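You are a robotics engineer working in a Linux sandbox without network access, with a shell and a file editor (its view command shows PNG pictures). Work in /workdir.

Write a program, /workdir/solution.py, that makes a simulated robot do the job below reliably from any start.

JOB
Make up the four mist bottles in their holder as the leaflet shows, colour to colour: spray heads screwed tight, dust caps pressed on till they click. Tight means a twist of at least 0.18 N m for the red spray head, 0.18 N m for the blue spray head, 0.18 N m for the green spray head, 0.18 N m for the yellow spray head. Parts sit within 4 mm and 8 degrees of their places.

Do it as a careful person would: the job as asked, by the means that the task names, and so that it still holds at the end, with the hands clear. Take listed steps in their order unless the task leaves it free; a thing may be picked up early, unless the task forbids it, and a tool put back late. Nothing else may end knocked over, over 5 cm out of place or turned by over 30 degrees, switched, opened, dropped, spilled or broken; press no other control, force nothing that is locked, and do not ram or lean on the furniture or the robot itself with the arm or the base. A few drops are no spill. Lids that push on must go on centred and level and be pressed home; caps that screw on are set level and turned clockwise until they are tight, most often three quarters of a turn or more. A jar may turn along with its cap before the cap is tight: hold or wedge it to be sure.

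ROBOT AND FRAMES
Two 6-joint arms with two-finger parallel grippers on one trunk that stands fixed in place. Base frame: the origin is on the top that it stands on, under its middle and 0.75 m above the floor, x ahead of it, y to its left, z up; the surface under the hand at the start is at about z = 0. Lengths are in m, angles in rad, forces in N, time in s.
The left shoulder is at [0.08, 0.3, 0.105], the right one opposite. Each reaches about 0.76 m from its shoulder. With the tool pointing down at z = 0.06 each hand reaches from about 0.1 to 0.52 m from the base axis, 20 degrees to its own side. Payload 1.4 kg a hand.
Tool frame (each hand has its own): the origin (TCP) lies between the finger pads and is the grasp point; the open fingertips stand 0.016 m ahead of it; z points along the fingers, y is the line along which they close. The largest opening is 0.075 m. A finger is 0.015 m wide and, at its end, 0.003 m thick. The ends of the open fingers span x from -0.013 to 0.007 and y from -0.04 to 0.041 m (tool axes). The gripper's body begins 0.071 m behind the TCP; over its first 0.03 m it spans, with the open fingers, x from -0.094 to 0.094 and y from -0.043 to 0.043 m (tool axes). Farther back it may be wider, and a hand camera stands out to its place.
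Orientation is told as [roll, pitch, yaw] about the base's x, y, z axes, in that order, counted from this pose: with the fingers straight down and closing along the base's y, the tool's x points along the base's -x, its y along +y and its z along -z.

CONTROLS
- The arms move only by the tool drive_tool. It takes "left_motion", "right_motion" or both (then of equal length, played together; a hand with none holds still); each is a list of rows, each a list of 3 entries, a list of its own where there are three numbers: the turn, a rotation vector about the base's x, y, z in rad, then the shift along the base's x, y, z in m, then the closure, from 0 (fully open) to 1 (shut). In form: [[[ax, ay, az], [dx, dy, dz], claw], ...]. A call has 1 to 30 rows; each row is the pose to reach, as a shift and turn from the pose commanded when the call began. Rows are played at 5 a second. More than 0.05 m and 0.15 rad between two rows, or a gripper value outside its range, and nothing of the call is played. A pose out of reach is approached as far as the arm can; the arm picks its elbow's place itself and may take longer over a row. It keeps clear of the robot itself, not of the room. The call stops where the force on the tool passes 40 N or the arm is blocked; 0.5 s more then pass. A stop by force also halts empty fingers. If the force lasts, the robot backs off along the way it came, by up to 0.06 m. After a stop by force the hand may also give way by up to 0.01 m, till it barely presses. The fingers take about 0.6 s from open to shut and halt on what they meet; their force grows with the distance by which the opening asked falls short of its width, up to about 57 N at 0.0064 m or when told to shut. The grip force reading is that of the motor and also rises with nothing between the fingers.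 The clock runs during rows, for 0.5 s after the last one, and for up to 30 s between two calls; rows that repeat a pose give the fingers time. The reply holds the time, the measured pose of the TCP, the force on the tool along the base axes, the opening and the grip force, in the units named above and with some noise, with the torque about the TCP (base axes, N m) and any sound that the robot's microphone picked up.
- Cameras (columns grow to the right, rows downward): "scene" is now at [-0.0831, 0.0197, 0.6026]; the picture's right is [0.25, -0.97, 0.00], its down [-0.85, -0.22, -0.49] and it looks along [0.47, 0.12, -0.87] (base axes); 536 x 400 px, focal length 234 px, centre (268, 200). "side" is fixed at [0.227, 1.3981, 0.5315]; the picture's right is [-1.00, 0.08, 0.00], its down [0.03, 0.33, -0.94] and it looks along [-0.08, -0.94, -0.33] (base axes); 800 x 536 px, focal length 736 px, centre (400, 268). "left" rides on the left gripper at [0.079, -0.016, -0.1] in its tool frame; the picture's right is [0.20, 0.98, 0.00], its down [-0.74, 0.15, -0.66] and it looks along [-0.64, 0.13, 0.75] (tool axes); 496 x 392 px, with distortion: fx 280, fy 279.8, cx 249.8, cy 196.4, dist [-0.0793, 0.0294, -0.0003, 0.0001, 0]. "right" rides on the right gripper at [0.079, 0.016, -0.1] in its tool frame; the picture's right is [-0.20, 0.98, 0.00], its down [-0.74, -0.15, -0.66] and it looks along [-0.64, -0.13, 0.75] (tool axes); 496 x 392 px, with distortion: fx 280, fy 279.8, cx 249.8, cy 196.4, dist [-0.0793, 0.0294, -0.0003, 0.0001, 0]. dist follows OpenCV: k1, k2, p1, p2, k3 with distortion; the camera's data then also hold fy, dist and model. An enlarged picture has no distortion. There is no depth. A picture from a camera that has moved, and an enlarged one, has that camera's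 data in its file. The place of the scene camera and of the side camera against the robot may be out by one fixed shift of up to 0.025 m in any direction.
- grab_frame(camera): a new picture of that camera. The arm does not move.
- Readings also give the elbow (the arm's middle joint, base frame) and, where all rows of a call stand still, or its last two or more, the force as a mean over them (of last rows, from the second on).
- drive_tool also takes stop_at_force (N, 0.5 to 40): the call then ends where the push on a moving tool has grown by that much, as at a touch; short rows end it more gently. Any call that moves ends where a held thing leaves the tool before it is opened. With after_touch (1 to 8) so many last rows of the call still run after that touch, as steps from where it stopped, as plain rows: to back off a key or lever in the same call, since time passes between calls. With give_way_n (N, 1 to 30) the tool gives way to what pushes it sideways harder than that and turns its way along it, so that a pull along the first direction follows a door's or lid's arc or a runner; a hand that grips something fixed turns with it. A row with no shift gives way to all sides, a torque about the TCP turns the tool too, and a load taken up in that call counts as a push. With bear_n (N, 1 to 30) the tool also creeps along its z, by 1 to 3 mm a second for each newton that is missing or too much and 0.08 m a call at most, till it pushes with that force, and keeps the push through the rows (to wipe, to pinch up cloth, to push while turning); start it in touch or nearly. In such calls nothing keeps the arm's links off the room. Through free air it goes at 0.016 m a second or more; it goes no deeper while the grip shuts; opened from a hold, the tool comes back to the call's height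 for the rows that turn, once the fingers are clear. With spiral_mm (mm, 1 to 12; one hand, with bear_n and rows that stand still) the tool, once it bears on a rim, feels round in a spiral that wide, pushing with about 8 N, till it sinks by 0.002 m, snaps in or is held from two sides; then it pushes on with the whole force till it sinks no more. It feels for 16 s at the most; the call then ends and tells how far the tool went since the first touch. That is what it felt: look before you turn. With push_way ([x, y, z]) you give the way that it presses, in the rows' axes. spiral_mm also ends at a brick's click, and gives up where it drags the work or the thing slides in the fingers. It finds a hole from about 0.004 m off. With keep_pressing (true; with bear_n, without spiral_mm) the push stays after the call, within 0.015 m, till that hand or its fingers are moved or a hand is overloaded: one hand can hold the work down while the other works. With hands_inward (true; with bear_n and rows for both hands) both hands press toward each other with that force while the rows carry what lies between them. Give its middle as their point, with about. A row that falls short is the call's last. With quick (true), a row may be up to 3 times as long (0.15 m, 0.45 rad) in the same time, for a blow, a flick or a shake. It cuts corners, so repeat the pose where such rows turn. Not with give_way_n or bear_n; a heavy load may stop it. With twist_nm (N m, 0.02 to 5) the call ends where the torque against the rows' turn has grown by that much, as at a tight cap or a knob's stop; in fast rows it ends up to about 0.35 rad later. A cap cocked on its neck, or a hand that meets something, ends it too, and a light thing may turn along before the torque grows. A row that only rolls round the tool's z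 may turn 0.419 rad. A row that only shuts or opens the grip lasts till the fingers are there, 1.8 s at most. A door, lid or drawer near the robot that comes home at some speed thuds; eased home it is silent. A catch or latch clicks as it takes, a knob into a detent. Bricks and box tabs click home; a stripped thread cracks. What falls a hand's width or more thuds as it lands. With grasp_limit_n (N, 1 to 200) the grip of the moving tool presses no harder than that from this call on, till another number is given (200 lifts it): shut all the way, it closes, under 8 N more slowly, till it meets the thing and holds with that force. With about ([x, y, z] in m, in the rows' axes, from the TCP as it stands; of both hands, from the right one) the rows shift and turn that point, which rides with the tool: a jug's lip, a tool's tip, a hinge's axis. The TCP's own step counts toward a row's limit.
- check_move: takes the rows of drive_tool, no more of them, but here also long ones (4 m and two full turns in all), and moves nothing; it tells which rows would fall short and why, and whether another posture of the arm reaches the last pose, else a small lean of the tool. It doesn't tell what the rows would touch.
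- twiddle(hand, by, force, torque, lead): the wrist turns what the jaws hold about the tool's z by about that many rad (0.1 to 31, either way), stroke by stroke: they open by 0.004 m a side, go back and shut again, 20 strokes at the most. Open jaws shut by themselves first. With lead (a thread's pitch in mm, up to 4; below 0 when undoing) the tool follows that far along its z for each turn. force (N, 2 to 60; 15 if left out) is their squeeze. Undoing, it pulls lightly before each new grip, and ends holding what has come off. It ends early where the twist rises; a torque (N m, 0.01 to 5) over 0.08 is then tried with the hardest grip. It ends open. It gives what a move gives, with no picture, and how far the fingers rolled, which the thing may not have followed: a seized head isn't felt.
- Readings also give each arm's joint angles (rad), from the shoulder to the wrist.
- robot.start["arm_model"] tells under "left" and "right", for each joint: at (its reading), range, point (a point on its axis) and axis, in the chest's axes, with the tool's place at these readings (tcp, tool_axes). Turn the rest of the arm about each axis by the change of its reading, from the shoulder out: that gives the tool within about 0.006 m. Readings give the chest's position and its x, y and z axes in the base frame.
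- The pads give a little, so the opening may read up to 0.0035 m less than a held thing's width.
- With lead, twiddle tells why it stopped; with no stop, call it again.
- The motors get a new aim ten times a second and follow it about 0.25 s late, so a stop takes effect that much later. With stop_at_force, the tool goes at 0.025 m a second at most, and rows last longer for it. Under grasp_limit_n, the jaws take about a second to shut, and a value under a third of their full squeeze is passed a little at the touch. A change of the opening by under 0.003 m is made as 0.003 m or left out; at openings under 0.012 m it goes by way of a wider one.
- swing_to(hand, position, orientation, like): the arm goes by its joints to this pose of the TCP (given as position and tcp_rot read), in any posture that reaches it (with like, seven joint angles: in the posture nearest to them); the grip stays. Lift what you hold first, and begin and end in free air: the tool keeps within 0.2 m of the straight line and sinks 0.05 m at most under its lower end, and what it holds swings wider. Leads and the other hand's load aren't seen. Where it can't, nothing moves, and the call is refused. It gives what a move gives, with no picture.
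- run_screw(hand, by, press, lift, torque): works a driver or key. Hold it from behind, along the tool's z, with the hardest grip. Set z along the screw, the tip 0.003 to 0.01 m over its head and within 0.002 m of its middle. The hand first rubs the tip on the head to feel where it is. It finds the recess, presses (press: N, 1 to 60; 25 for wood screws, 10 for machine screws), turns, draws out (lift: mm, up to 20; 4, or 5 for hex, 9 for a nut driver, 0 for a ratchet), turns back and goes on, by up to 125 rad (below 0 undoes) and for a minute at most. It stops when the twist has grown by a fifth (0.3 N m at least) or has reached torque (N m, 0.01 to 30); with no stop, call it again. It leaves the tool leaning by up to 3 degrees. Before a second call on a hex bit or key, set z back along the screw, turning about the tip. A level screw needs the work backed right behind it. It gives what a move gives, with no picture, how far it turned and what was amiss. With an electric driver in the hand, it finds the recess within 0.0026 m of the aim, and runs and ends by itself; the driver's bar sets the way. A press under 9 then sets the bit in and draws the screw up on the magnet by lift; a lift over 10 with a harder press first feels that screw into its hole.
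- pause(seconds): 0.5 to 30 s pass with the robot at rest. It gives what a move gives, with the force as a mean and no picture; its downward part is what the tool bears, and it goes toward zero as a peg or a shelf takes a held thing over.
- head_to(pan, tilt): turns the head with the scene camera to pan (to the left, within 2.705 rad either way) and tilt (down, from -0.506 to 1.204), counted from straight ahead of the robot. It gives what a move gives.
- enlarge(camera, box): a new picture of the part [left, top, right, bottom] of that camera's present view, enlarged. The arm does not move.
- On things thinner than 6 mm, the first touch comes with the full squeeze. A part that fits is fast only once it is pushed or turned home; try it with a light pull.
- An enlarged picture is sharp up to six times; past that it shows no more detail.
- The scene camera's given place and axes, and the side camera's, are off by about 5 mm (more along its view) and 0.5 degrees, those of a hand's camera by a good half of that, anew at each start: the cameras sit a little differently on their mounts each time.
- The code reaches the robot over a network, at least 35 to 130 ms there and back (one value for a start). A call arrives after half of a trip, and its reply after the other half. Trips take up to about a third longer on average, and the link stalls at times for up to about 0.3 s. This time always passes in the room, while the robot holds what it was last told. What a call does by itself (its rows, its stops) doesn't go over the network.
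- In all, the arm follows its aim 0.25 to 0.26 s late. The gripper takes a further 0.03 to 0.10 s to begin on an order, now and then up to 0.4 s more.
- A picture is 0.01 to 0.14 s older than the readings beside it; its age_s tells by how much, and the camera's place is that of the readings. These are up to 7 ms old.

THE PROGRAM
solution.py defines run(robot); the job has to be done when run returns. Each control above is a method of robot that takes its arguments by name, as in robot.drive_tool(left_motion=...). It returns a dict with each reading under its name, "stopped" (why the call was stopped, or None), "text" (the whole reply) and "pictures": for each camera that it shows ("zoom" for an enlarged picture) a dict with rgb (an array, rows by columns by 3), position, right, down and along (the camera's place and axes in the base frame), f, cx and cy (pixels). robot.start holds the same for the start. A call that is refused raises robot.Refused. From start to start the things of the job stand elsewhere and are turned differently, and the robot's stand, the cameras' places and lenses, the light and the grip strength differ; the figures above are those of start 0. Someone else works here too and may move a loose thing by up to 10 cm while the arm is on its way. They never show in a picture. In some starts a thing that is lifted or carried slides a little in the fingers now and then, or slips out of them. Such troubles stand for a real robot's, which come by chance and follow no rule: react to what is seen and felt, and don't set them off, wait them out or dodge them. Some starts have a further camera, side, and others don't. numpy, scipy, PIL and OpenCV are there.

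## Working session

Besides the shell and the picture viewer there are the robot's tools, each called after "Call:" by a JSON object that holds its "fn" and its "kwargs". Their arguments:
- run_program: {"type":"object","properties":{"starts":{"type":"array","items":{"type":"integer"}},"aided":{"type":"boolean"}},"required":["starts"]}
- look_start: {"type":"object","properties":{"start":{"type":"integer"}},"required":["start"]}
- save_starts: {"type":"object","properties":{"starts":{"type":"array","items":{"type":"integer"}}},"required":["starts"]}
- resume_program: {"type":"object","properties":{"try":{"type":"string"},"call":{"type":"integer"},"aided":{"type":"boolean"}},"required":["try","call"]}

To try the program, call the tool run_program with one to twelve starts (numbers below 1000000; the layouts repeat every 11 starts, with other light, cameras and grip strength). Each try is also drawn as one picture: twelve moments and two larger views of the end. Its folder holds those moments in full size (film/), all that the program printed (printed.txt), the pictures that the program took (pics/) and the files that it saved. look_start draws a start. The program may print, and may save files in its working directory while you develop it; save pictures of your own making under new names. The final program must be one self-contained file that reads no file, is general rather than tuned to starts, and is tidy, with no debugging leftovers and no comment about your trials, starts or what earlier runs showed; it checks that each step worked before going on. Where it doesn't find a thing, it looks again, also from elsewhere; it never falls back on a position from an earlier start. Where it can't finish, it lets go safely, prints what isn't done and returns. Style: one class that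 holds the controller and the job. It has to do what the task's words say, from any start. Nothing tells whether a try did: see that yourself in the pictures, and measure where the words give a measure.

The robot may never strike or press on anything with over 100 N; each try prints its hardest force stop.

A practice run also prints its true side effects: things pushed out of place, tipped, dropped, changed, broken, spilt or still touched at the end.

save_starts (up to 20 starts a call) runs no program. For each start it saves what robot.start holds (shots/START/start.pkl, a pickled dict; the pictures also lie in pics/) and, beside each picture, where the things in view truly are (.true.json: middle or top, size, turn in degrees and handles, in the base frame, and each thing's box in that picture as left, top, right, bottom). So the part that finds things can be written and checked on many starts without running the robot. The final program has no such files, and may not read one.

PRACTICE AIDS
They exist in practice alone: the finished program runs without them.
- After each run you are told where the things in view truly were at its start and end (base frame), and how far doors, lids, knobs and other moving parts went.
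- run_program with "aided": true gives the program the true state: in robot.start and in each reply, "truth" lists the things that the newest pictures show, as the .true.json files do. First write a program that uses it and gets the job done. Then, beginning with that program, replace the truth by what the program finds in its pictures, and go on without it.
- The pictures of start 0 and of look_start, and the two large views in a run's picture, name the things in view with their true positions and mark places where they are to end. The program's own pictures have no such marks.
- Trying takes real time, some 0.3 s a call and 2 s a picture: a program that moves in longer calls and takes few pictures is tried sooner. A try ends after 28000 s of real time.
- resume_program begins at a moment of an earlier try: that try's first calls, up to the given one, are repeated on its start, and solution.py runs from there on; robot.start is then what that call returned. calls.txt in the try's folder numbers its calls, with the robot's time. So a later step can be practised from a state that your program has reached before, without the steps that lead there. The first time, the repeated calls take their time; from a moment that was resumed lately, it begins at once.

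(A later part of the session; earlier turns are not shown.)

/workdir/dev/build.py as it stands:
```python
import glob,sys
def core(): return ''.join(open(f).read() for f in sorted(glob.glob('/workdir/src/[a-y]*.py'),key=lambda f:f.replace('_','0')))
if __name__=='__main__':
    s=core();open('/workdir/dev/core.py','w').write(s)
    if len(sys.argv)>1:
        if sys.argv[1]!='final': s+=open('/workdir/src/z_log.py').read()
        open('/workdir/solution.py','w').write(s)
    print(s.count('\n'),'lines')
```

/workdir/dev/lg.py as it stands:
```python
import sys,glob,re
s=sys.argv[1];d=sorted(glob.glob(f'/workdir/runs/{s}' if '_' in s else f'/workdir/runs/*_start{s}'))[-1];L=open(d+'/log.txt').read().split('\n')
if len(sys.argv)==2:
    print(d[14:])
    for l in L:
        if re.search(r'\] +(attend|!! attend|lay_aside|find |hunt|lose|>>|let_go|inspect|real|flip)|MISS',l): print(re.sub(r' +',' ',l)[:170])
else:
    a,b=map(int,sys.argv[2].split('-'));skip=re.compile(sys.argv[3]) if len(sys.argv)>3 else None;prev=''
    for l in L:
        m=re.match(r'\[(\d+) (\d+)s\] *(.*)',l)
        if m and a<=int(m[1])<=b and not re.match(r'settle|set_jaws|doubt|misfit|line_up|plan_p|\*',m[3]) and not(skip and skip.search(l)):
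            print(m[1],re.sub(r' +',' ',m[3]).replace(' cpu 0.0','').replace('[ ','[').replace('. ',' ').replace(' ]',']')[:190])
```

```bash
cd /workdir; cat src/e_plan.py; cat src/z_log.py
```

```text
    # ------------------------------------------------------------ planning

    def world(self, arm, ignored=None, parked=True):
        """What an arm has to keep clear of, with the other arm parked or where it is."""
        skipped = [each for each in (arm, arm.held, ignored) if each]
        return obstacles([body for body in self.bodies(parked) if body[0] not in skipped]
                         + [(None, OUT_OF_BOUNDS, pose())])

    def headroom(self):
        """The height to keep above while a bottle may stand unseen."""
        return 0.0 if all(bottle.known for bottle in self.bottles) else 0.15

    def room(self, arm, joints):
        return joint_room(joints - self.errors[arm.offsets])

    def ease(self, arm, tools, gap, world, spare):
        """How well, from 0 to 1, an arm fits at tool poses with some room to spare."""
        joints = solve_joints(arm.base, tools)
        merits = np.clip((self.room(arm, joints) - 0.03) / 0.12, 0, 1)
        alive = np.flatnonzero(merits)
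        for some in np.array_split(alive, len(alive) // 400 + 1) if len(alive) else ():
            room = clearance(arm, joints[some], gap, world, enough=0.007 + spare)
            merits[some] = np.clip((room - spare) / 0.007, 0, merits[some]) * (1 - 0.04 * abs(joints[some, 4:]).sum(1))
        return merits

    def rate(self, arm, tools, way, world, most=1.0):
        """Merits, from 0 (impossible) to `most`, of tool poses that are reached from above, or better from behind too."""
        merits = np.where((abs(tools[..., 2, 1]) < 0.55) & (tools[..., 2, 2] < 0.7), most, 0.0).ravel()
        flat, fair = tools.reshape(-1, 4, 4), 0.5 * (way.lift > 0.02)
        for back, lift, spare, least in ((0, 1, 0.004, 0), (0, 0, 0.001, 0), (0, 0.5, 0.001, 0),
                                         (1, 0, 0.004, fair), (0.5, 0, 0.001, fair)):
            alive = merits > least
            stage = pose(lift * way.lift * Z) @ flat[alive] @ pose(-back * way.back * Z)
            merits[alive] = np.clip(self.ease(arm, stage, way.opening, world, spare), least, merits[alive])
        return merits.reshape(tools.shape[:-2])

    def standoff(self, arm, tool, thing):
        """The step from a grip to a pose clear of the thing: back along the tool where there is room, else up."""
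        way = thing.way
        behind = tool @ pose(np.outer((-0.5, -1), way.back * Z))
        if self.ease(arm, behind, way.opening, self.world(arm, thing), 0.003).min() > 0.2:
            return -way.back * tool[:3, 2]
        return min(way.lift, 0.06) * Z

    def grip_merits(self, thing, frames, way, most=(1.0, 1.0)):
        """Merits by frame, arm, spin and grip, which are no higher than `most` gives by arm and grip."""
        tools = spun(np.array(frames))[:, :, None] @ way.grips
        return np.stack([self.rate(arm, tools, way, self.world(arm, thing), limit)
                         for arm, limit in zip(self.arms, most)], axis=1)

    def free_rests(self, thing, arms):
        """Batches of rest poses on clear table, the handiest for these arms first."""
        spots = np.array(list(itertools.product(np.arange(0.1, 0.55, 0.04), np.arange(-0.64, 0.65, 0.04), [0.03])))
        world = obstacles([body for body in self.bodies(parked=True) if body[0] is not thing])
        room = distances(carry(world.inverse, spots), world.sizes[:, None]).min(0)
        tall = distances(carry(world.inverse, spots + 0.1 * Z), world.sizes[:, None]).min(0)
        awkward = sum(abs(np.linalg.norm((spots - arm.base[:3, 3])[:, :2], axis=1) - 0.3) for arm in arms)
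        awkward += self.random.uniform(0, 0.1, len(spots)) - room.clip(0, 0.07) - 3 * tall.clip(0, 0.14)
        spots = spots[np.argsort(awkward)][room[np.argsort(awkward)] > thing.form.radius + 0.025]
        rests = [SPINS[:1] @ rest if is_upright(rest) else SPINS[::2] @ rest
                 for rest in RESTS[thing.kind][:2 if thing.kind == "bottle" else 1]]
        for first in range(0, min(len(spots), 36), 3):
            yield (pose(spots[first:first + 3] * (1, 1, 0))[:, None] @ np.vstack(rests)).reshape(-1, 4, 4)

    def plan_relay(self, thing, way, first, last):
        """A rest on the table between a first and a last grip, whose merits are given by arm and grip."""
        best = Record(merit=0, frame=None, merits=0 * first)
        arms = [self.arms[merits.max(1).argmax()] for merits in (first, last)]
        for tried, rests in enumerate(self.free_rests(thing, arms)):
            downs = self.grip_merits(thing, rests, way, first * (first > best.merit)).max(2)
            rests, downs = (each[downs.max((1, 2)) > best.merit] for each in (rests, downs))
            if len(rests):
                down = downs.max((1, 2))
                up = self.grip_merits(thing, rests, STYLES[thing.kind], last * (last > best.merit)).max((1, 2, 3))
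                index = np.argmax(np.minimum(down, up) + 0.1 * (down + up))
                if min(down[index], up[index]) > best.merit:
                    best = Record(merit=min(down[index], up[index]), frame=rests[index], merits=downs[index])
            if best.merit > min(first.max(), last.max(), 0.7) * (0.85 - 0.07 * tried):
                break
        return best

    def plan_pick(self, thing, goal):
        """The arm, the style and the tool's pose on the thing, for the goal or for a relay."""
        usual, frame, plans = STYLES[thing.kind], self.frame(thing), []
        there = self.grip_merits(thing, [goal], usual)[0].max(1)
        for rank, way in enumerate([usual] + SPARE_STYLES[thing.kind]):
            here = self.grip_merits(thing, [frame], way)[0]
            if way is usual:
                plans.append((np.minimum(here.max(1), there).max(), way, here, there))
            worth = min(here.max(), there.max(), 0.7) * 0.4 / (1 + 0.3 * rank)
            if worth > max(plan[0] for plan in plans) * 1.2:
                relay = self.plan_relay(thing, way, here.max(1), there)
                plans.append((min(worth, relay.merit * 0.5), way, here, relay.merits))
        merit, way, here, onward = max(plans, key=lambda plan: plan[0])
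        if merit <= 0:
            raise RuntimeError(f"no grip takes the {thing.name} to its place")
        both = np.minimum(here, onward[:, None])
        score = np.sqrt(both) + 0.2 * (here + onward[:, None]) - way.dislike
        score += self.random.uniform(0, min(0.12 * thing.tries, 0.4), score.shape)
        arm, spin, grip = np.unravel_index(np.where(both > 0, score, -1).argmax(), score.shape)
        return self.arms[arm], way, inverse(frame) @ spun(frame)[spin] @ way.grips[grip]

    def plan_place(self, arm, goal):
        """The best turn about its axis in which the held thing can be put at a goal, and its merit."""
        frames = spun(goal)
        merits = self.rate(arm, frames @ inverse(arm.held.local), arm.held.way, self.world(arm))
        steady = merits + 0.1 * (np.roll(merits, 1) + np.roll(merits, -1)) * (merits > 0)
        index = np.argmax(steady * self.random.uniform(1 - min(0.15 * arm.held.tries, 0.5), 1, len(merits)))
        return inverse(goal) @ frames[index], merits[index]

    def plan_rest(self, arm, goal=None):
        """A rest on the table for the held thing, if possible one from which it can go on to a goal."""
        thing, usual = arm.held, STYLES[arm.held.kind]
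        way = Record(**{**vars(thing.way), "grips": inverse(thing.local)[None]})
        last = np.ones((2, len(usual.grips))) if goal is None else self.grip_merits(thing, [goal], usual)[0].max(1)
        return self.plan_relay(thing, way, np.array([[float(each is arm)] for each in self.arms]), last)

    def share_out_tubes(self):
        """Gives each bottle one of the loose tubes, so that one hand can take each the whole way."""
        stacks = [stack for stack in self.stacks if stack[1].known and stack[1].parent in (self.rack, None)]
        tubes, way = [stack[1] for stack in stacks], STYLES["tube"]
        here, there = ([self.grip_merits(tube, [where(tube)], way)[0].max(1) for tube in tubes]
                       for where in (self.frame, self.goal))
        for stack, index in zip(stacks, max(itertools.permutations(range(len(tubes))), key=lambda order: sum(
                math.log(0.02 + np.minimum(here[index], goal).max()) for index, goal in zip(order, there)))):
            stack[1], tubes[index].support = tubes[index], stack[0]

    def plan_press(self, cap):
        """The arm, and the tool's pose from the cap's origin, to press it with the shut fingertips."""
        way = STYLES["press"]
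        merits = self.grip_merits(cap, [pose(self.frame(cap)[:3, 3])], way)[0]
        if merits.max() <= 0:
            raise RuntimeError(f"no hand can press the {cap.name}")
        score = np.sqrt(merits) - 3 * way.dislike + self.random.uniform(0, 0.1 * cap.tries, merits.shape)
        arm, spin, grip = np.unravel_index(np.where(merits > 0, score, -1).argmax(), score.shape)
        return self.arms[arm], SPINS[spin] @ way.grips[grip]

    def plan_strokes(self, head):
        """The arm, the grip and the clockwise run of angles in which a head can be turned farthest."""
        way, plans = STYLES["screw"], []
        frames = [pose(self.frame(head.parent)[:3, 3] + height * Z) for height in (HEAD_HOME, head.local[2, 3])]
        for arm, merits in zip(self.arms, self.grip_merits(head, frames, way).min(0)):
            for grip, column, dislike in zip(way.grips, merits.T, way.dislike):
                run = longest_run(column > 0.1)[:23]
                if len(run) > 2:
                    angles = np.unwrap(run * math.tau / len(SPINS))[::-1]
                    plans.append((math.log(len(run) - 1) - 6 * dislike, arm, grip, angles))
        if not plans:
            raise RuntimeError(f"no hand can turn the {head.name}")
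        return max(plans, key=lambda plan: plan[0] + self.random.uniform(0, 0.1 * head.tries))[1:]

    def viewpoint(self, arm, target, ranges, owners, used, along, margin):
        """A posture, unlike the used ones, in which the hand's camera sees a point, best from along an axis."""
        cameras = (pose(target) @ SPINS[::2, None, None, None] @ turn(1, np.array([0.15, 0.5, 0.85, 1.2]))[:, None, None]
                   @ DOWN @ SPINS[::3, None] @ pose(-np.outer(ranges, Z)) @ turn(0, -0.2)).reshape(-1, 4, 4)
        joints = solve_joints(arm.base, cameras @ inverse(CAMERA_MOUNTS[arm.name]))
        eyes, joints = (each[self.room(arm, joints) > 0.15] for each in (cameras[:, :3, 3], joints))
        planes = np.concatenate([form.planes @ inverse(frame) for other, form, frame in self.bodies()
                                 if other is None or other not in (arm, *owners)])
        score = self.random.uniform(0, 0.2, len(joints)) - 0.15 * np.linalg.norm(joints - arm.joints, axis=1)
        if len(used):
            score += 0.6 * np.linalg.norm(joints[:, None] - used, axis=2).min(1).clip(0, 2.2)
        if along is not None:
            score += 2 * abs(unit(eyes - target) @ along)
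        world = self.world(arm, parked=False)
        for some in np.array_split(np.argsort(-score), len(score) // 60 + 1) if len(score) else ():
            good = (pierce(planes, target, eyes[some]).min(1) > 1) & (lowest(arm, joints[some]) > self.headroom())
            good &= clearance(arm, joints[some], arm.gap, world, arm.held, margin) >= margin
            if good.any():
                return joints[some[good.argmax()]]
        return None

    def route(self, arm, goal):
        """Postures between which straight joint moves are clear, from a roadmap that is checked as it is used."""
        world, ends = self.world(arm, parked=False), np.array([self.true_joints(arm), goal])
        at_ends = clearance(arm, ends, arm.gap, world, arm.held) - 0.001
        least_room = min(0.04, self.room(arm, ends).min() - 0.005)
        floor = min(self.headroom(), lowest(arm, ends).min()) - 0.01

        def free(joints, margin):
            needed = (at_ends + 0.04 * abs(joints[:, None] - ends).max(2)).min(1).clip(None, margin)
            return ((self.room(arm, joints) > least_room) & (lowest(arm, joints) > floor)
                    & (clearance(arm, joints, arm.gap, world, arm.held) >= needed))

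        if free(joint_line(*ends, 0.025), 0.025).all():
            return [goal]
        line = np.linspace(*ends, 5)
        raised = np.vstack([line + rise * np.array(way) for rise in (0.12, 0.3, 0.6)
                            for way in ((0, -1, 0, 0, 0, 0), (0, -1, 0, 0.8, 0, 0), (0, -1, 0.8, 0, 0, 0))])
        for margin, count in ((0.025, 60), (0.015, 200), (0.006, 300)):
            around = np.vstack([line, raised, [PARK] * 8])[self.random.integers(len(raised) + 13, size=count)]
            nodes = np.vstack([raised, PARK, around + self.random.normal(0, 0.3, (count, 6))])
            nodes = np.vstack([ends, nodes[free(nodes, margin)]])
            costs = np.linalg.norm((nodes[:, None] - nodes) * (1.5, 1.5, 1.2, 1, 1, 0.7), axis=2) + 0.3
            checked = set()
            for _ in range(count):
                before = dijkstra(costs, indices=1, return_predecessors=True)[1]
                if before[0] < 0:
                    break
                path = [0]
                while path[-1] != 1:
                    path.append(before[path[-1]])
                for a, b in zip(path, path[1:]):
                    if (a, b) not in checked and not free(joint_line(nodes[a], nodes[b], 0.025), margin).all():
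                        costs[a, b] = costs[b, a] = 0
                        break
                    checked.add((a, b))
                else:
                    return nodes[path[1:]]
        return []



# ================================================================ DEV LOGGING
import os, time, pickle, traceback, json
import ctypes
    for _n in ('openblas_set_num_threads', 'openblas_set_num_threads64_', 'scipy_openblas_set_num_threads64_', 'scipy_openblas_set_num_threads'):
        try: getattr(ctypes.CDLL(_p), _n)(1)
        except Exception: pass
cv2.setNumThreads(1)
np.set_printoptions(precision=1, suppress=True, linewidth=200)
_L = Record(f=open('log.txt', 'w'), depth=0, n=0, t=0.0, fits=[], truth=None, robot=None)
os.makedirs('ov', exist_ok=True); os.makedirs('ck', exist_ok=True)
def say(*a): print(f'[{getattr(_L.robot, "_n", 0)} {_L.t:.0f}s]', ' ' * _L.depth, *a, file=_L.f, flush=True)
def _short(a):
    if isinstance(a, Record): return getattr(a, 'name', '?')
    if isinstance(a, (list, tuple)) and a and isinstance(a[0], Record): return '[' + ','.join(map(_short, a)) + ']'
    if isinstance(a, np.ndarray): return str(a[:3, 3] * 1e3) if a.shape == (4, 4) else str(np.round(a, 2).tolist()) if a.size <= 6 else '.'
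    if isinstance(a, float): return f'{a:.4g}'
    return str(a)[:60] if isinstance(a, (str, int, bool, type(None))) else '.'
def _wrap(name, after=None):
    if not hasattr(MistBottleJob, name): return
    f = getattr(MistBottleJob, name)
    def g(self, *a, **k):
        say(name, *map(_short, a)); _L.depth += 1; t0 = time.process_time()
        try: r = f(self, *a, **k)
        except Exception as e:
            say('!!', name, repr(e)[:200]); raise
        finally: _L.depth -= 1
        if after: after(self, r, time.process_time() - t0, *a)
        return r
    setattr(MistBottleJob, name, g)
_LEN = {'bottle': .135, 'tube': .132, 'head': .044, 'cap': .030, 'holder': .039}
def _err(job, thing, truth):
    best = None
    for t in truth or ():
        if t['name'] == thing.name and thing.kind in _LEN:
            F = job.frame(thing); T = turn(2, math.radians(t['yaw'])) @ turn(0, math.radians(t['tilt']))
            d = (F[:3, 3] + F[:3, 2] * _LEN[thing.kind] / 2 - t['centre']) * 1e3; k = 0 if thing.kind == 'holder' else 2
            if best is None or np.linalg.norm(d) < best[0]: best = np.linalg.norm(d), f' E{d} {math.degrees(angle_between(F[:3, k], T[:3, k])):.0f}d'
    return best[1] if best else ''
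def _tag(t): return (t.colour or ' ')[0].strip() + t.kind[:2]
_note = MistBottleJob.note
def note(self, reply):
    _L.t = reply['time_s']; _L.robot = self.robot
    for l in reply.get('text', '').split('\n'):
        if l.startswith(('heard', 'stopped')) or 'reach' in l or 'short' in l: say('  >>', l[:170])
    self_ = _note(self, reply); _L.last = reply
    return self_
MistBottleJob.note = note
_measure = MistBottleJob.measure
def measure(self, view, thing):
    r = _measure(self, view, thing)
    if r: _L.fits.append((thing, r, project(view, carry(r.frame, r.edges[:, :3])), sum(f[0] is thing for f in _L.fits)))
    return r
MistBottleJob.measure = measure
def _flush():
    v = getattr(_L, 'view', None)
    if v is None: return
    im = np.clip(v.rgb, 0, 255).astype(np.uint8).copy()
    for thing, r, px, x in _L.fits[-40:]:
        for p, g in zip(px, r.good): cv2.circle(im, (int(p[0] * 4), int(p[1] * 4)), 3, (0, 255, 0) if g > .5 else (255, 0, 255), -1, cv2.LINE_AA, 2)
        p = px.mean(0); cv2.putText(im, f'{_tag(thing)}{r.quality:.2f}', (int(p[0]) + 8, int(p[1]) + 10 * int(x)), 0, .38, (0, 255, 255), 1)
    cv2.putText(im, f'{v.id} {v.name}', (4, 14), 0, .5, (255, 0, 0), 1)
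    cv2.imwrite(f'ov/{v.id:04d}.jpg', im[..., ::-1]); _L.fits = []; _L.view = None
_shoot = MistBottleJob.shoot
def shoot(self, *a, **k):
    _flush(); v = _shoot(self, *a, **k); v.id = getattr(self.robot, '_n', 0); _L.view = v
    return v
MistBottleJob.shoot = shoot
def state(job): return {k: v for k, v in job.__dict__.items() if k != 'robot'}
def dump(job, name, **more):
    for v in job.lenses.values(): v.layers = {}
    st = state(job); st['lenses'] = {k: Record(**dict(v.__dict__, rgb=v.rgb.shape)) for k, v in job.lenses.items()}
    forms = [t.form for t in job.things]
    for t in job.things: t.form = None
    for t in job.things: t.usual = getattr(t, 'way', None) is STYLES.get(t.kind)
    pickle.dump(dict(st, **more), open(f'ck/{name}.pkl', 'wb'))
    for t, f in zip(job.things, forms): t.form = f
def restore(robot, path):
    job = MistBottleJob.__new__(MistBottleJob); job.__dict__.update(pickle.load(open(path, 'rb'))); job.robot = robot
    for t in job.things:
        t.form = SHAPES[t.kind]
        if getattr(t, 'usual', True): t.way = STYLES.get(t.kind)
    job.stacks = list(map(list, job.stacks))
    for v in job.lenses.values(): v.rgb = np.zeros(v.rgb, np.float32)
    return job
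_see = MistBottleJob.see
def see(self, view, wanted=(), *a, **k):
    n = len(_L.fits); t0 = time.process_time()
    dump(self, 'last', view=Record(**dict(view.__dict__, layers={}, rgb=view.rgb.astype(np.float16))))
    seen = _see(self, view, wanted, *a, **k); out = []
    for thing, r, _, x in _L.fits[n:]:
        out.append(f'{"" if thing in seen else "~"}{_tag(thing)}{"+" * min(x, 2)}:{r.quality:.2f}/{r.surprise:.0f}')
    miss = [t for t in wanted if t not in seen]
    if miss: os.rename('ck/last.pkl', f'ck/miss{view.id}.pkl')
    say(f'see#{view.id}', view.name, f'f{view.f:.0f} {time.process_time() - t0:.1f}s', *out, '|', *[_tag(t) + _err(self, t, _L.truth) for t in wanted], 'MISS' * bool(miss))
    return seen
MistBottleJob.see = see
def report(job):
    truth = None
    if _L.truth is not None:
        truth = _L.all
    for t in job.things:
        if t.kind != 'jaws': say('  *', t.name, (f'{job.frame(t)[:3, 3] * 1e3} sense {t.sense:.1f} on {_short(t.parent)}' + _err(job, t, truth)) if t.known else 'UNKNOWN')
    for a in job.arms: say('  *', a.name, 'off', job.errors[a.offsets] * 1e3, 'sag', job.errors[a.sag] * 1e3, 'mount', job.errors[a.mount] * 1e3, 'stand', job.errors[a.stand] * 1e3)
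    say('  * scene', job.errors[job.scene_slot] * 1e3)
def _adopted(self, r, dt, view, thing, frame, result):
    _L.fits.append((thing, result, project(view, carry(result.frame, result.edges[:, :3])), 0))
    say('  adopted', f'#{view.id} q{result.quality:.2f}', _short(self.frame(thing)), _err(self, thing, _L.truth))
def _settled(self, r, dt, arm, goal, *a):
    d = between(self.frame(arm), goal); say('  left', d[:3] * 1e3, np.degrees(d[3:]), 'F', _L.last[arm.name + '_force'])
def _jaws(self, r, dt, arm, *a): say('  gap', arm.gap, _L.last[arm.name + '_finger_force'])
def _result(self, r, dt, *a): say('  ->', *(map(_short, r) if isinstance(r, tuple) else [_short(r)]), f'cpu {dt:.1f}')
_wrap('adopt', _adopted); _wrap('settle', _settled); _wrap('set_jaws', _jaws)
_route = MistBottleJob.route
def route(self, arm, goal):
    t0 = time.process_time(); r = _route(self, arm, goal); say('route', arm.name, _short(goal), len(r), f'legs cpu {time.process_time() - t0:.1f}'); return r
MistBottleJob.route = route
_wrap('plan_relay', lambda s, r, dt, *a: say('  ->', f'{r.merit:.2f}', _short(r.frame), f'cpu {dt:.1f}'))
_wrap('plan_strokes', lambda s, r, dt, *a: say('  ->', r[0].name, f'lean {math.degrees(math.acos(-r[1][2, 2])):.0f} arc {len(r[2]) * 10 - 10} cpu {dt:.1f}'))
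for _n in 'plan_pick plan_place plan_press doubt stroke misfit'.split(): _wrap(_n, _result)
for _n in ('hunt calibrate find_large flip pick_up put_down find recover screw press attend take_view deliver lay_aside release lose '
           'turn_head line_up let_go find_moved make_out_ends inspect').split(): _wrap(_n)
_attend = MistBottleJob.attend
def attend(self, part):
    dump(self, f't{getattr(self.robot, "_n", 0)}')
    return _attend(self, part)
MistBottleJob.attend = attend
_recover = MistBottleJob.recover
def recover(self):
    _L.fails = getattr(_L, 'fails', 0) + 1
    if _L.fails > DEV.get('maxfail', 99): raise OSError('enough')
    return _recover(self)
MistBottleJob.recover = recover
_tell = MistBottleJob.tell_ends
def tell_ends(self, view, thing, result):
    if thing.kind == 'cap' and _L.truth and thing.parent is None:
        e = _err(self, thing, _L.truth)
        if e and view.f / np.linalg.norm(result.frame[:3, 3] - view.pose[:3, 3]) > 700:
            with open('caps.pkl', 'ab') as f:
                px = project(view, carry(result.frame, thing.form.corners)); lo = px.min(0).astype(int).clip(0); hi = px.max(0).astype(int)
                pickle.dump(dict(rgb=view.rgb[lo[1]:hi[1], lo[0]:hi[0]].astype(np.float16), f=view.f, centre=view.centre - lo, pose=view.pose, frame=result.frame, screens=result.screens.astype(np.float32), wrong=int(e.split()[-1][:-1]) > 90, colour=thing.colour, name=view.name), f)
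    return _tell(self, view, thing, result)
MistBottleJob.tell_ends = tell_ends
class _Robot:
    def __init__(s, r): s.r = r
    def __getattr__(s, k):
        v = getattr(s.r, k)
        if k != 'enlarge': return v
        def f(**kw):
            r = v(**kw); _L.truth = r.get('truth'); _L.all = getattr(_L, 'all', []); names = {t['name'] for t in _L.truth or ()}
            _L.all = [t for t in _L.all if t['name'] not in names] + list(_L.truth or ())
            return r
        return f
DEV = json.load(open('/workdir/dev/opts.json'))
def run(robot):
    robot = _Robot(robot); t0 = time.time()
    try:
        if 'pictures' in robot.start and 'left' in (robot.start['pictures'] or {}): job = MistBottleJob(robot)
        else: job = restore(robot, DEV['resume']); job.note(robot.start) if 'time_s' in robot.start else None
        exec(open(DEV['do']).read() if DEV['do'].endswith('.py') else DEV['do'], dict(globals(), job=job, robot=robot))
    except Exception:
        say(traceback.format_exc()); print(traceback.format_exc()[-100:])
    _flush(); report(job); dump(job, 'end'); say('real', time.time() - t0, 'cpu', time.process_time())
```

```bash
cd /workdir; sed -n 1,200p src/b_vision.py
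```

```text
# ---------------------------------------------------------------- pictures

HUES = {"red": (0, 14), "blue": (218, 12), "green": (132, 22), "yellow": (43, 10)}    # middle, half width
PALEST = {"red": 0.35, "blue": 0.36, "green": 0.3, "yellow": 0.47}
BORDER = 48


def white_balance(rgb):
    pixels = rgb.reshape(-1, 3).astype(np.float32)
    top = pixels.max(1)
    greyish = (top > np.percentile(top, 45)) & (np.ptp(pixels, axis=1) < 0.36 * top)
    return 150 / np.median(pixels[greyish] if greyish.sum() > 500 else pixels + 1, axis=0)


def camera_pose(picture):
    axes = np.array([picture["right"], picture["down"], picture["along"]]).T
    return pose(picture["position"], Rotation.from_matrix(axes).as_matrix())


def project(view, points):
    local = (points - view.pose[:3, 3]) @ view.pose[:3, :3]
    return local[..., :2] / np.maximum(local[..., 2:], 1e-3) * view.f + view.centre


def in_frame(view, pixels, border=3):
    return ((pixels > border) & (pixels < np.array(view.rgb.shape[1::-1]) - 1 - border)).all(-1)


def on_level(view, pixels, height):
    """Where the rays through these pixels meet a level plane."""
    rays = np.c_[(np.atleast_2d(pixels) - view.centre) / view.f, np.ones(len(np.atleast_2d(pixels)))]
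    rays = rays @ view.pose[:3, :3].T
    return view.pose[:3, 3] + rays * (height - view.pose[2, 3]) / np.minimum(rays[:, 2:], -1e-3)


def sample(image, pixels):
    flat = pixels.astype(np.float32).reshape(-1, pixels.shape[-2], 2)
    values = cv2.remap(image, flat, None, cv2.INTER_LINEAR, borderMode=cv2.BORDER_REPLICATE)
    return values.reshape(pixels.shape[:-1] + image.shape[2:])


def layer(view, colour=None):
    """How much of a colour each pixel holds, or its brightness."""
    if colour not in view.layers:
        if colour is None:
            view.layers[colour] = view.rgb.mean(2)
        else:
            hue, saturation, value = cv2.split(cv2.cvtColor(view.rgb, cv2.COLOR_RGB2HSV))
            off = abs((hue - HUES[colour][0] + 180) % 360 - 180) - HUES[colour][1]
            view.layers[colour] = saturation * value * np.clip(1 - off / 12, 0, 1)
    return view.layers[colour]


def colour_mask(view, colour):
    return layer(view, colour) > PALEST[colour] * (view.rgb.max(2) + 10)


def slopes(view, colour, tone, shrink):
    """The picture's gradient at a coarser scale, saturating at unit length, with a blank border."""
    key = (colour if tone == TINT else None, tone, shrink)
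    if key not in view.layers:
        image = cv2.resize(layer(view, key[0]), None, fx=1 / shrink, fy=1 / shrink, interpolation=cv2.INTER_AREA)
        image = cv2.GaussianBlur(image, (0, 0), 0.9)
        slope = np.array([cv2.Sobel(image, -1, *order, scale=1 / 8) for order in ((1, 0), (0, 1))])
        slope /= np.sqrt((slope ** 2).sum(0) + (6, 5, 2)[tone] ** 2)
        view.layers[key] = np.pad(slope, [(0, 0), (BORDER, BORDER), (BORDER, BORDER)])
    return view.layers[key]


def pierce(planes, eye, targets):
    """For each target and convex solid, the share of the way from the eye at which the ray enters."""
    rates = np.tensordot(targets - eye, planes[..., :3], (1, 2))
    crossings = -(planes[..., :3] @ eye + planes[..., 3]) / np.where(rates == 0, 1e-12, rates)
    enter = np.where(rates < 0, crossings, -np.inf).max(-1)
    leave = np.where(rates >= 0, crossings, np.inf).min(-1)
    return np.where((enter < leave) & (enter > 0), enter, np.inf)


def outline(view, form, frame, screens):
    """The rows of a shape's edges that should show in this view, with `screens` in the way."""
    eye = inverse(frame)[:3] @ view.pose[:, 3]
    edges = form.edges
    sight = unit(eye - edges[:, :3])
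    facing = (edges[:, 6:9] * sight).sum(1), (edges[:, 9:12] * sight).sum(1)
    edges = edges[np.where(edges[:, 16] > 0, facing[0] > 0.25, facing[0] * facing[1] < 0)]
    edges = edges[in_frame(view, project(view, carry(frame, edges[:, :3])))]
    points, marked = edges[:, :3], edges[:, 16] > 0
    across = unit(np.cross(edges[:, 3:6], points - eye))
    across *= np.sign((across * edges[:, 12:15]).sum(1, keepdims=True))
    shown = np.linalg.norm(np.cross(edges[:, 3:6], unit(points - eye)), axis=1) > 0.15
    probes = np.where(marked[:, None], points + 0.0005 * edges[:, 6:9], points + 0.0004 * across)
    shown &= pierce(form.planes, eye, probes).min(1) > np.where(marked, 1, 10)
    if len(screens):
        for side in (-0.001, 0.001):
            probes = carry(frame, points + side * across + ~marked[:, None] * 0.004 * unit(eye - points))
            shown &= pierce(screens, view.pose[:3, 3], probes).min(1) > 1
    return edges[shown]


def trace(view, edges, frame):
    """Pixels of edge points, their outward normals, and how a step of the frame moves them."""
    points = carry(frame, edges[:, :3])
    pixels = project(view, points)
    along, outward = (project(view, carry(frame, edges[:, :3] + 1e-4 * edges[:, k:k + 3])) - pixels for k in (3, 12))
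    normals = unit(along[:, ::-1] * (1, -1))
    normals *= np.sign((normals * outward).sum(1, keepdims=True))
    local = (points - view.pose[:3, 3]) @ view.pose[:3, :3]
    pull = np.c_[normals, -(normals * local[:, :2]).sum(1) / local[:, 2]] * view.f / local[:, 2:]
    pull = pull @ view.pose[:3, :3].T
    return pixels, normals, np.hstack([pull, np.cross(points - frame[:3, 3], pull)])


def best_shift(view, colour, edges, pixels, normals, spread, shrink):
    """The shift in pixels that lays an outline best on the picture, and its score from 0 to 1."""
    reach = np.minimum(np.ceil(3 * np.sqrt(np.diag(spread)) / shrink), BORDER - 4).astype(int) + 1
    shifts = np.stack(np.meshgrid(*(np.arange(-r, r + 1) for r in reach)), axis=-1)
    score = np.zeros(shifts.shape[:2], np.float32)
    weights = np.where(edges[:, 15] == TINT, 2, 1).astype(np.float32)
    for tone in np.unique(edges[:, 15]).astype(int):
        chosen = edges[:, 15] == tone
        columns, rows = (np.round((pixels[chosen] + 0.5) / shrink - 0.5).astype(int) + BORDER - reach).T
        dx, dy = (np.lib.stride_tricks.sliding_window_view(field, score.shape)[rows, columns]
                  for field in slopes(view, colour, tone, shrink))
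        nx, ny = normals[chosen].T.astype(np.float32)[..., None, None]
        agree = nx * dx + ny * dy
        if tone == PLAIN:
            agree = agree ** 2 - (nx * dy - ny * dx) ** 2
        else:
            agree *= abs(agree) * (-1 if tone == TINT else 1)
        score += np.tensordot(weights[chosen] / weights.sum(), agree, 1)
    odds = np.einsum("ijk,kl,ijl->ij", shifts, np.linalg.inv(spread / shrink ** 2 + np.eye(2)), shifts)
    best = np.unravel_index(np.argmax(score - 0.012 * odds), score.shape)
    return shifts[best] * shrink, float(score[best])


def find_edges(view, colour, edges, pixels, normals, reach):
    """Offsets along the normals to the likeliest edges within reach, and how clear each is."""
    span = math.ceil(reach.max()) + 1
    steps = np.arange(-span - 1, span + 2)
    lines = pixels[:, None] + steps[:, None] * normals[:, None]
    lines = np.stack([lines + k * normals[:, None, ::-1] * (1, -1) for k in (-2, -1, 0, 1, 2)])
    change = np.gradient(sample(view.rgb, lines).mean(0), axis=1)[:, 1:-1]
    strength = np.sqrt((change ** 2).mean(2))
    tones = edges[:, 15:16]
    if (tones == TINT).any():
        fading = -np.gradient(sample(layer(view, colour), lines).mean(0), axis=1)[:, 1:-1].clip(None, 0)
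        strength = np.where(tones == TINT, 0.7 * fading + strength * np.clip(fading / 4, 0.15, 0.7), strength)
    strength = np.where(tones == DARK, change.mean(2).clip(0), strength)
    before, middle, after = strength[:, :-2], strength[:, 1:-1], strength[:, 2:]
    offsets = steps[2:-2] + (after - before) / np.maximum(2 * (2 * middle - before - after), 1e-6)
    clarity = np.where((middle >= before) & (middle > after), 1 - np.exp(-(middle / view.grain[tones.astype(int)]) ** 2), 0)
    appeal = clarity * middle ** 0.5 * np.exp(-2 * (offsets / reach[:, None]) ** 2)
    pick = np.arange(len(pixels)), appeal.argmax(1)
    return np.where(appeal[pick] > 0, offsets[pick], 0), np.where(appeal[pick] > 0, clarity[pick], 0)


def rough_fit(view, colour, edges, frame, doubt):
    """Tries shifts, and turns where they matter; gives a step, its score and the doubt left."""
    edges = edges[::len(edges) // 120 + 1]
    middle = carry(frame, edges[:, :3]).mean(0)
    drift = np.array([project(view, middle + 1e-4 * axis) - project(view, middle) for axis in np.eye(3)]).T / 1e-4
    drift = drift @ lever(middle - frame[:3, 3])[:3]
    spread = drift @ doubt @ drift.T + np.eye(2) * 0.25
    gain = doubt @ drift.T @ np.linalg.inv(spread)
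    rest = doubt - gain @ drift @ doubt
    pull = trace(view, edges, frame)[2]
    sizes, ways = np.linalg.eigh(pull @ rest @ pull.T / len(pull))
    sizes = np.sqrt(sizes.clip(1e-9))
    way = rest @ pull.T @ ways[:, -1] / sizes[-1] / math.sqrt(len(pull))
    shrink = int(np.clip(max(math.sqrt(np.diag(spread).max()) / 14, sizes[-1] / 3, sizes[-2] / 1.2), 1, 8))
    count = min(int(2.4 * sizes[-1] / shrink), 7)
    tries = []
    for share in np.linspace(-2.6, 2.6, 2 * count + 1) if count > 1 else [0]:
        pixels, normals, _ = trace(view, edges, nudged(frame, share * way))
        inside = in_frame(view, pixels)
        if inside.sum() >= 5:
            shift, score = best_shift(view, colour, edges[inside], pixels[inside], normals[inside], spread, shrink)
            tries.append((score * inside.mean() - 0.012 * share ** 2, share * way + gain @ shift))
    score, step = max(tries, key=lambda each: each[0], default=(0, np.zeros(6)))
    return step, score, rest - np.outer(way, way) * (1 - (1.3 / count) ** 2 if count > 1 else 0), shrink


def fit(view, form, colour, frame, doubt, screens):
    """Fits a shape to a view, starting from a frame whose error has the covariance `doubt`."""
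    edges = outline(view, form, frame, screens)
    if len(edges) < 10:
        return None
    scale = view.f / max((carry(frame, edges[:, :3]).mean(0) - view.pose[:3, 3]) @ view.pose[:3, 2], 0.02)
    step, _, rest, shrink = rough_fit(view, colour, edges, frame, doubt)
    bias, prior = 0.0, np.linalg.inv(doubt + 1e-10 * np.eye(6))
    noise = math.hypot(0.45, 0.00012 * scale)
    for round_ in range(7):
        if round_ in (0, 3):
            edges = outline(view, form, nudged(frame, step), screens)
            if len(edges) < 10:
                return None
        pixels, normals, pull = trace(view, edges, nudged(frame, step))
        loose = np.sqrt(np.einsum("ni,ij,nj->n", pull, rest, pull).clip(0))
```

```bash
cd /workdir; sed -n 200,235p src/b_vision.py; cd dev; export PYTHONPATH=$PYTHONPATH:/workdir/dev:/workdir; python lg.py 027_start66 262-320 | cut -c1-210
```

```text
        loose = np.sqrt(np.einsum("ni,ij,nj->n", pull, rest, pull).clip(0))
        width = 1.5 * noise + np.minimum(loose + shrink, 8) * 0.5 ** round_
        offsets, clarity = find_edges(view, colour, edges, pixels, normals, 2 * width + 1)
        pull = np.c_[pull, edges[:, 16] == 0]
        misses = offsets - bias * pull[:, 6]
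        weights = clarity / (1 + (misses / width) ** 2) ** 2 * min(1, 40 / len(edges)) / noise ** 2
        information = (pull.T * weights) @ pull + np.diag([0] * 6 + [1 / (0.6 * noise) ** 2])
        evidence = (pull.T * weights) @ (offsets + pull[:, :6] @ step)
        solution = np.linalg.solve(information + np.pad(prior, (0, 1)), evidence)
        step, bias = solution[:6], solution[6]
    share = information[:6, 6] / information[6, 6]
    good = clarity * np.exp(-0.5 * (misses / (2 * noise)) ** 2)
    return Record(frame=nudged(frame, step), step=step, edges=edges, misses=misses, good=good, scale=scale,
                  quality=float(np.average(good, weights=np.where(edges[:, 15] == TINT, 2, 1))),
                  surprise=float(step @ prior @ step), evidence=evidence[:6] - share * evidence[6],
                  information=information[:6, :6] - np.outer(share, information[6, :6]))


def bar(start, end, count, brightness):
    return np.c_[np.linspace(start, end, count) / 1000, np.full(count, brightness)]


# Points on the large things, in mm, with their brightness against one another.
PATTERNS = {
    "holder": np.vstack([bar((-114, y, 39), (114, y, 39), 4, -1) for y in (-10, 0, 10)]
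                        + [bar((-148, 0, 39), (148, 0, 39), 5, 0)] * 2
                        + [bar((-148, y, 39), (148, y, 39), 9, 0) for y in (-29, 29)]
                        + [bar((-150, y, 20), (150, y, 20), 6, 1) for y in (-65, 65)]
                        + [bar((-190, 0, 20), (190, 0, 20), 2, 1)] * 2),
    "rack": np.vstack([bar((-72, y, 129), (72, y, 129), 4, 1) for y in (-4, 0, 4)]
                      + [bar((-92, y, 127), (92, y, 127), 5, 0) for y in (-9, 0, 9)]),
    "leaflet": np.vstack([bar((-195, 0, 287), (-15, 0, 287), 6, 0.5), bar((30, 0, 287), (195, 0, 287), 5, 1),
                          bar((-195, 0, 237), (195, 0, 237), 9, 1), bar((-185, 0, 192), (-125, 0, 192), 4, 0),
                          bar((-85, 0, 172), (185, 0, 172), 7, 0.5), bar((-195, 0, 147), (195, 0, 147), 9, 1),
                          bar((65, 0, 100), (195, 0, 100), 4, 1), bar((60, 0, 62), (190, 0, 62), 9, 0.1),
                          bar((-80, 0, 45), (30, 0, 45), 6, 0), bar((-195, 0, 14), (195, 0, 14), 9, 1)]),
262 see#262 right f424 0.2s rhe:0.94/0 ho:0.73/18 rbo:0.68/3 bbo:0.72/5 gbo:0.65/7 ybo:0.90/6 | ybo E[2 0.2 -0.8] 0d 
262 -> 0.0006451 0.002592 0.005995
262 attend dip tube
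262 -> 0.5803 -0.009826 0.005199
262 pick_up dip tube
262 -> right ? [0 10.5 128] cpu 0.1
263 gap 0.0301 0.1
263 route right [-0.42, -0.15, 2.75, -1.0, -0.85, -0.02] 2 legs cpu 0.4
266 see#266 right f262 0.1s ra:0.94/8 tu:0.94/6 tu:0.95/1 tu:0.87/1 tu:0.90/1 | tu E[2 -2.4 1] 0d 
270 left [-0.6 -0.4 -0] [-0.1 0 0] F [0.0, -0.3, -1.2]
271 see#271 right f656 0.1s ra:0.99/3 tu:0.90/5 tu:0.84/1 | tu E[1.7 -2.3 0.8] 0d 
272 left [-0 0 -0.1] [-0 -0.2 -0.1] F [0.9, -1.1, 0.0]
276 left [0.3 0 0] [0 -0.2 -0] F [0.9, 0.3, -1.3]
277 gap 0.0087 33.8
279 see#279 right f394 0.1s tu:0.80/1 | tu E[-2.6 -1 -0.4] 1d 
279 deliver dip tube
279 -> [0 0 0.] 0.9606
279 put_down right red mist bottle [0 0 19.]
279 route right [1.32, 0.65, 1.1, -0.17, 0.88, 0.0] 1 legs
281 see#281 right f262 0.0s tu:0.88/0 | tu E[-1.6 0.3 -4.1] 1d rbo E[4.8 5.9 -2.4] 1d MISS
282 see#282 scene f818 0.1s ~ho:0.65/11 | rbo E[4.8 5.9 -2.4] 1d MISS
282 take_view left [0.33, 0.26, 0.15]
282 route left [0.89, -0.33, 2.59, 0.98, 1.35, -1.27] 2 legs cpu 0.3
285 see#285 left f361 0.5s rhe:0.88/6 ~gca:0.97/3 ~ho:0.48/7 rbo:0.78/28 ~bbo:0.85/31 ~gbo:0.89/26 ybo:0.86/2 ra:0.98/1 tu:0.94/7 tu:0.92/1 rbo+:0.88/5 | rbo E[0.8 3.4 1.9] 0d 
288 left [0.4 0.5 -0.2] [0.1 -0 -0.1] F [0.4, 0.7, 1.2]
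289 see#289 right f465 0.1s tu:0.81/1 | tu E[2.4 0.5 -0.7] 0d rbo E[0.8 3.3 1.9] 0d MISS
290 see#290 scene f1515 0.1s | rbo E[0.8 3.3 1.9] 0d MISS
290 take_view left [0.32, 0.26, 0.15]
290 route left [0.75, -0.53, 2.37, 1.11, 0.99, -1.6] 1 legs
292 see#292 left f822 0.2s ~ho:0.61/6 rbo:0.93/2 bbo:0.89/19 tu:0.94/8 | rbo E[1.2 3.6 1.5] 0d 
292 -> 0.001146
296 left [-0.3 -0.3 1.3] [-0.1 0.1 -0.1] F [0.0, 1.6, 0.6]
300 left [0.9 -3.1 -6.2] [-1.3 0.2 -0.1] F [-2.0, -0.8, 6.8]
301 see#301 right f466 0.1s rbo:0.35/7 tu:0.78/0 rbo+:0.90/2 | tu E[2.6 2.9 -1] 2d rbo E[2.6 2.5 -0.8] 1d 
301 -> 0.001296
305 left [-1.2 1.8 13.3] [1.9 -0.5 0.2] F [0.2, 1.3, -1.0]
306 see#306 right f448 0.1s rbo:0.87/10 bbo:0.86/3 tu:0.90/3 | tu E[0.8 3.8 -1] 5d rbo E[0.5 3.8 -1.1] 1d 
306 -> 0.001098
310 left [-0.5 1 1.7] [0.5 -0 0.3] F [0.2, 1.7, -1.6]
311 see#311 right f439 0.1s rbo:0.89/17 bbo:0.84/1 tu:0.74/0 | tu E[0.1 3.5 -1] 2d rbo E[1.2 2.8 -1.2] 1d 
311 -> 0.0009638
315 left [-1.6 2.3 -0.6] [0.2 0 0.6] F [-0.2, -4.3, -1.8]
316 -> 0.002581 0.02081 0.04376
317 see#317 right f262 0.1s rbo:0.90/6 bbo:0.87/1 tu:0.83/0 | tu E[0.9 3.7 -1.7] 2d 
317 -> 0.003615 0.02106 0.04581
317 !! put_down RuntimeError('the dip tube does not go onto its seat')
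317 !! deliver RuntimeError('the dip tube does not go onto its seat')
317 !! attend RuntimeError('the dip tube does not go onto its seat')
317 recover
319 attend dip tube
319 deliver dip tube
319 -> [0 0 0.] 0.8499
319 put_down right red mist bottle [0 0 19.]
319 route left [0.0, -0.9, 2.0, -0.2, 0.0, 0.0] 3 legs cpu 0.2
```

```bash
cd /workdir/dev; echo '{"do":"job.run()","maxfail":4}' > opts.json; python build.py dev; ls /workdir/runs | tail -8; cat lg.py | head -40; cat tools.py | head -60
```

```text
2118 lines
026_start63
026_start64
026_start65
026_start69
027_start66
027_start67
027_start68
028_start67
import sys,glob,re
s=sys.argv[1];d=sorted(glob.glob(f'/workdir/runs/{s}' if '_' in s else f'/workdir/runs/*_start{s}'))[-1];L=open(d+'/log.txt').read().split('\n')
if len(sys.argv)==2:
    print(d[14:])
    for l in L:
        if re.search(r'\] +(attend|!! attend|lay_aside|find |hunt|lose|>>|let_go|inspect|real|flip)|MISS',l): print(re.sub(r' +',' ',l)[:170])
else:
    a,b=map(int,sys.argv[2].split('-'));skip=re.compile(sys.argv[3]) if len(sys.argv)>3 else None;prev=''
    for l in L:
        m=re.match(r'\[(\d+) (\d+)s\] *(.*)',l)
        if m and a<=int(m[1])<=b and not re.match(r'settle|set_jaws|doubt|misfit|line_up|plan_p|\*',m[3]) and not(skip and skip.search(l)):
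            print(m[1],re.sub(r' +',' ',m[3]).replace(' cpu 0.0','').replace('[ ','[').replace('. ',' ').replace(' ]',']')[:190])
import pickle, numpy as np, cv2, math, json, glob, time
from types import SimpleNamespace as NS
import core as C
from core import *
np.set_printoptions(precision=3,suppress=True,linewidth=180)
LEN={'bottle':.135,'tube':.132,'head':.044,'cap':.030,'holder':.039}
def kindof(t):
    n=t['name']
    for k in ('holder','bottle','tube','head','cap'):
        if k in n: return k,(n.split()[0] if n.split()[0] in COLOURS else None)
def tframe(t):
    k,_=kindof(t);return pose(t['centre'])@turn(2,math.radians(t['yaw']))@turn(0,math.radians(t['tilt']))@pose((0,0,-LEN[k]/2))
def start(s): return pickle.load(open(f'/workdir/shots/{s}/start.pkl','rb'))
def draw(view,results,scale=1,img=None):
    im=np.clip(view.rgb,0,255).astype(np.uint8).copy()
    if scale!=1: im=cv2.resize(im,None,fx=scale,fy=scale,interpolation=cv2.INTER_CUBIC)
    for name,r in results:
        if r is None: continue
        px=(r.pixels if hasattr(r,'pixels') else project(view,carry(r.frame,r.edges[:,:3])))
        for p,g in zip((px+0.5)*scale-0.5,r.good):
            cv2.circle(im,(int(round(p[0]*4)),int(round(p[1]*4))),4,(0,255,0) if g>.5 else (255,0,255),-1,cv2.LINE_AA,2)
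        p=px.mean(0)*scale;cv2.putText(im,f'{name} {r.quality:.2f}',(int(p[0])+8,int(p[1])),0,.38,(0,255,255),1)
    return im
def sheet(ims,n,path='/tmp/a.png',w=None,h=None):
    w=w or max(i.shape[1] for i in ims);h=h or max(i.shape[0] for i in ims);o=[]
    for im in ims:
        c=np.zeros((h,w,3),np.uint8);a=im[:h,max(0,(im.shape[1]-w)//2):][:,:w];c[:a.shape[0],:a.shape[1]]=a;o.append(c)
    while len(o)%n:o.append(o[0]*0)
    cv2.imwrite(path,np.vstack([np.hstack(o[k:k+n]) for k in range(0,len(o),n)])[...,::-1])
def undist(p):
    if 'dist' not in p or p['dist'] is None: return p
    K=np.array([[p['f'],0,p['cx']-.5],[0,p['fy'],p['cy']-.5],[0,0,1]]);K2=K.copy();K2[1,1]=p['f']
    return dict(p,rgb=cv2.undistort(p['rgb'],K,np.array(p['dist']),None,K2))
def rackframe(L):
    T=np.array([t['centre'] for t in L if 'tube' in t['name']]);c=T.mean(0);d=np.linalg.svd((T-c)[:,:2])[2][0]
    return pose((c[0],c[1],0))@turn(2,math.atan2(d[1],d[0]))
def fromtruth(job,L,sig=(.0005,.0005,.0003,.005,.005,.01)):
    out={}
    for t in L:
        k,c=kindof(t);th=job.add_thing(k,c);job.put(th,None,tframe(t),sig);th.truth=tframe(t)
    th=job.add_thing('rack',None);job.put(th,None,rackframe(L),sig);th.truth=th.local.copy()
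from PIL import Image
NONE=np.zeros((0,FACETS+2,4))
def load(f):
    p=json.load(open(f));p['rgb']=np.array(Image.open(f[:-5]+'.png').convert('RGB'));return p
def rundir(s): return sorted(glob.glob(f'/workdir/runs/*_start{s}' if '_' not in str(s) else f'/workdir/runs/{s}'))[-1]
def state(path,robot=None):
    job=MistBottleJob.__new__(MistBottleJob);job.__dict__.update(pickle.load(open(path,'rb')));job.robot=robot
    for t in job.things:
        t.form=SHAPES[t.kind]
        if getattr(t,"usual",True): t.way=STYLES.get(t.kind)
    job.stacks=list(map(list,job.stacks))
    for v in job.lenses.values(): v.rgb=np.zeros(v.rgb,np.float32)
    if hasattr(job,'view'): job.view.rgb=job.view.rgb.astype(np.float32)
    return job
def pic(d,n):
    ids=[int(l.split()[0]) for l in open(d+'/calls.txt') if 'enlarge' in l];fs=sorted(glob.glob(d+'/pics/*_zoom.json'),key=lambda f:int(f.split('/')[-1].split('_')[0]))
    return load(fs[ids.index(int(n)-1)-len(ids)])
```

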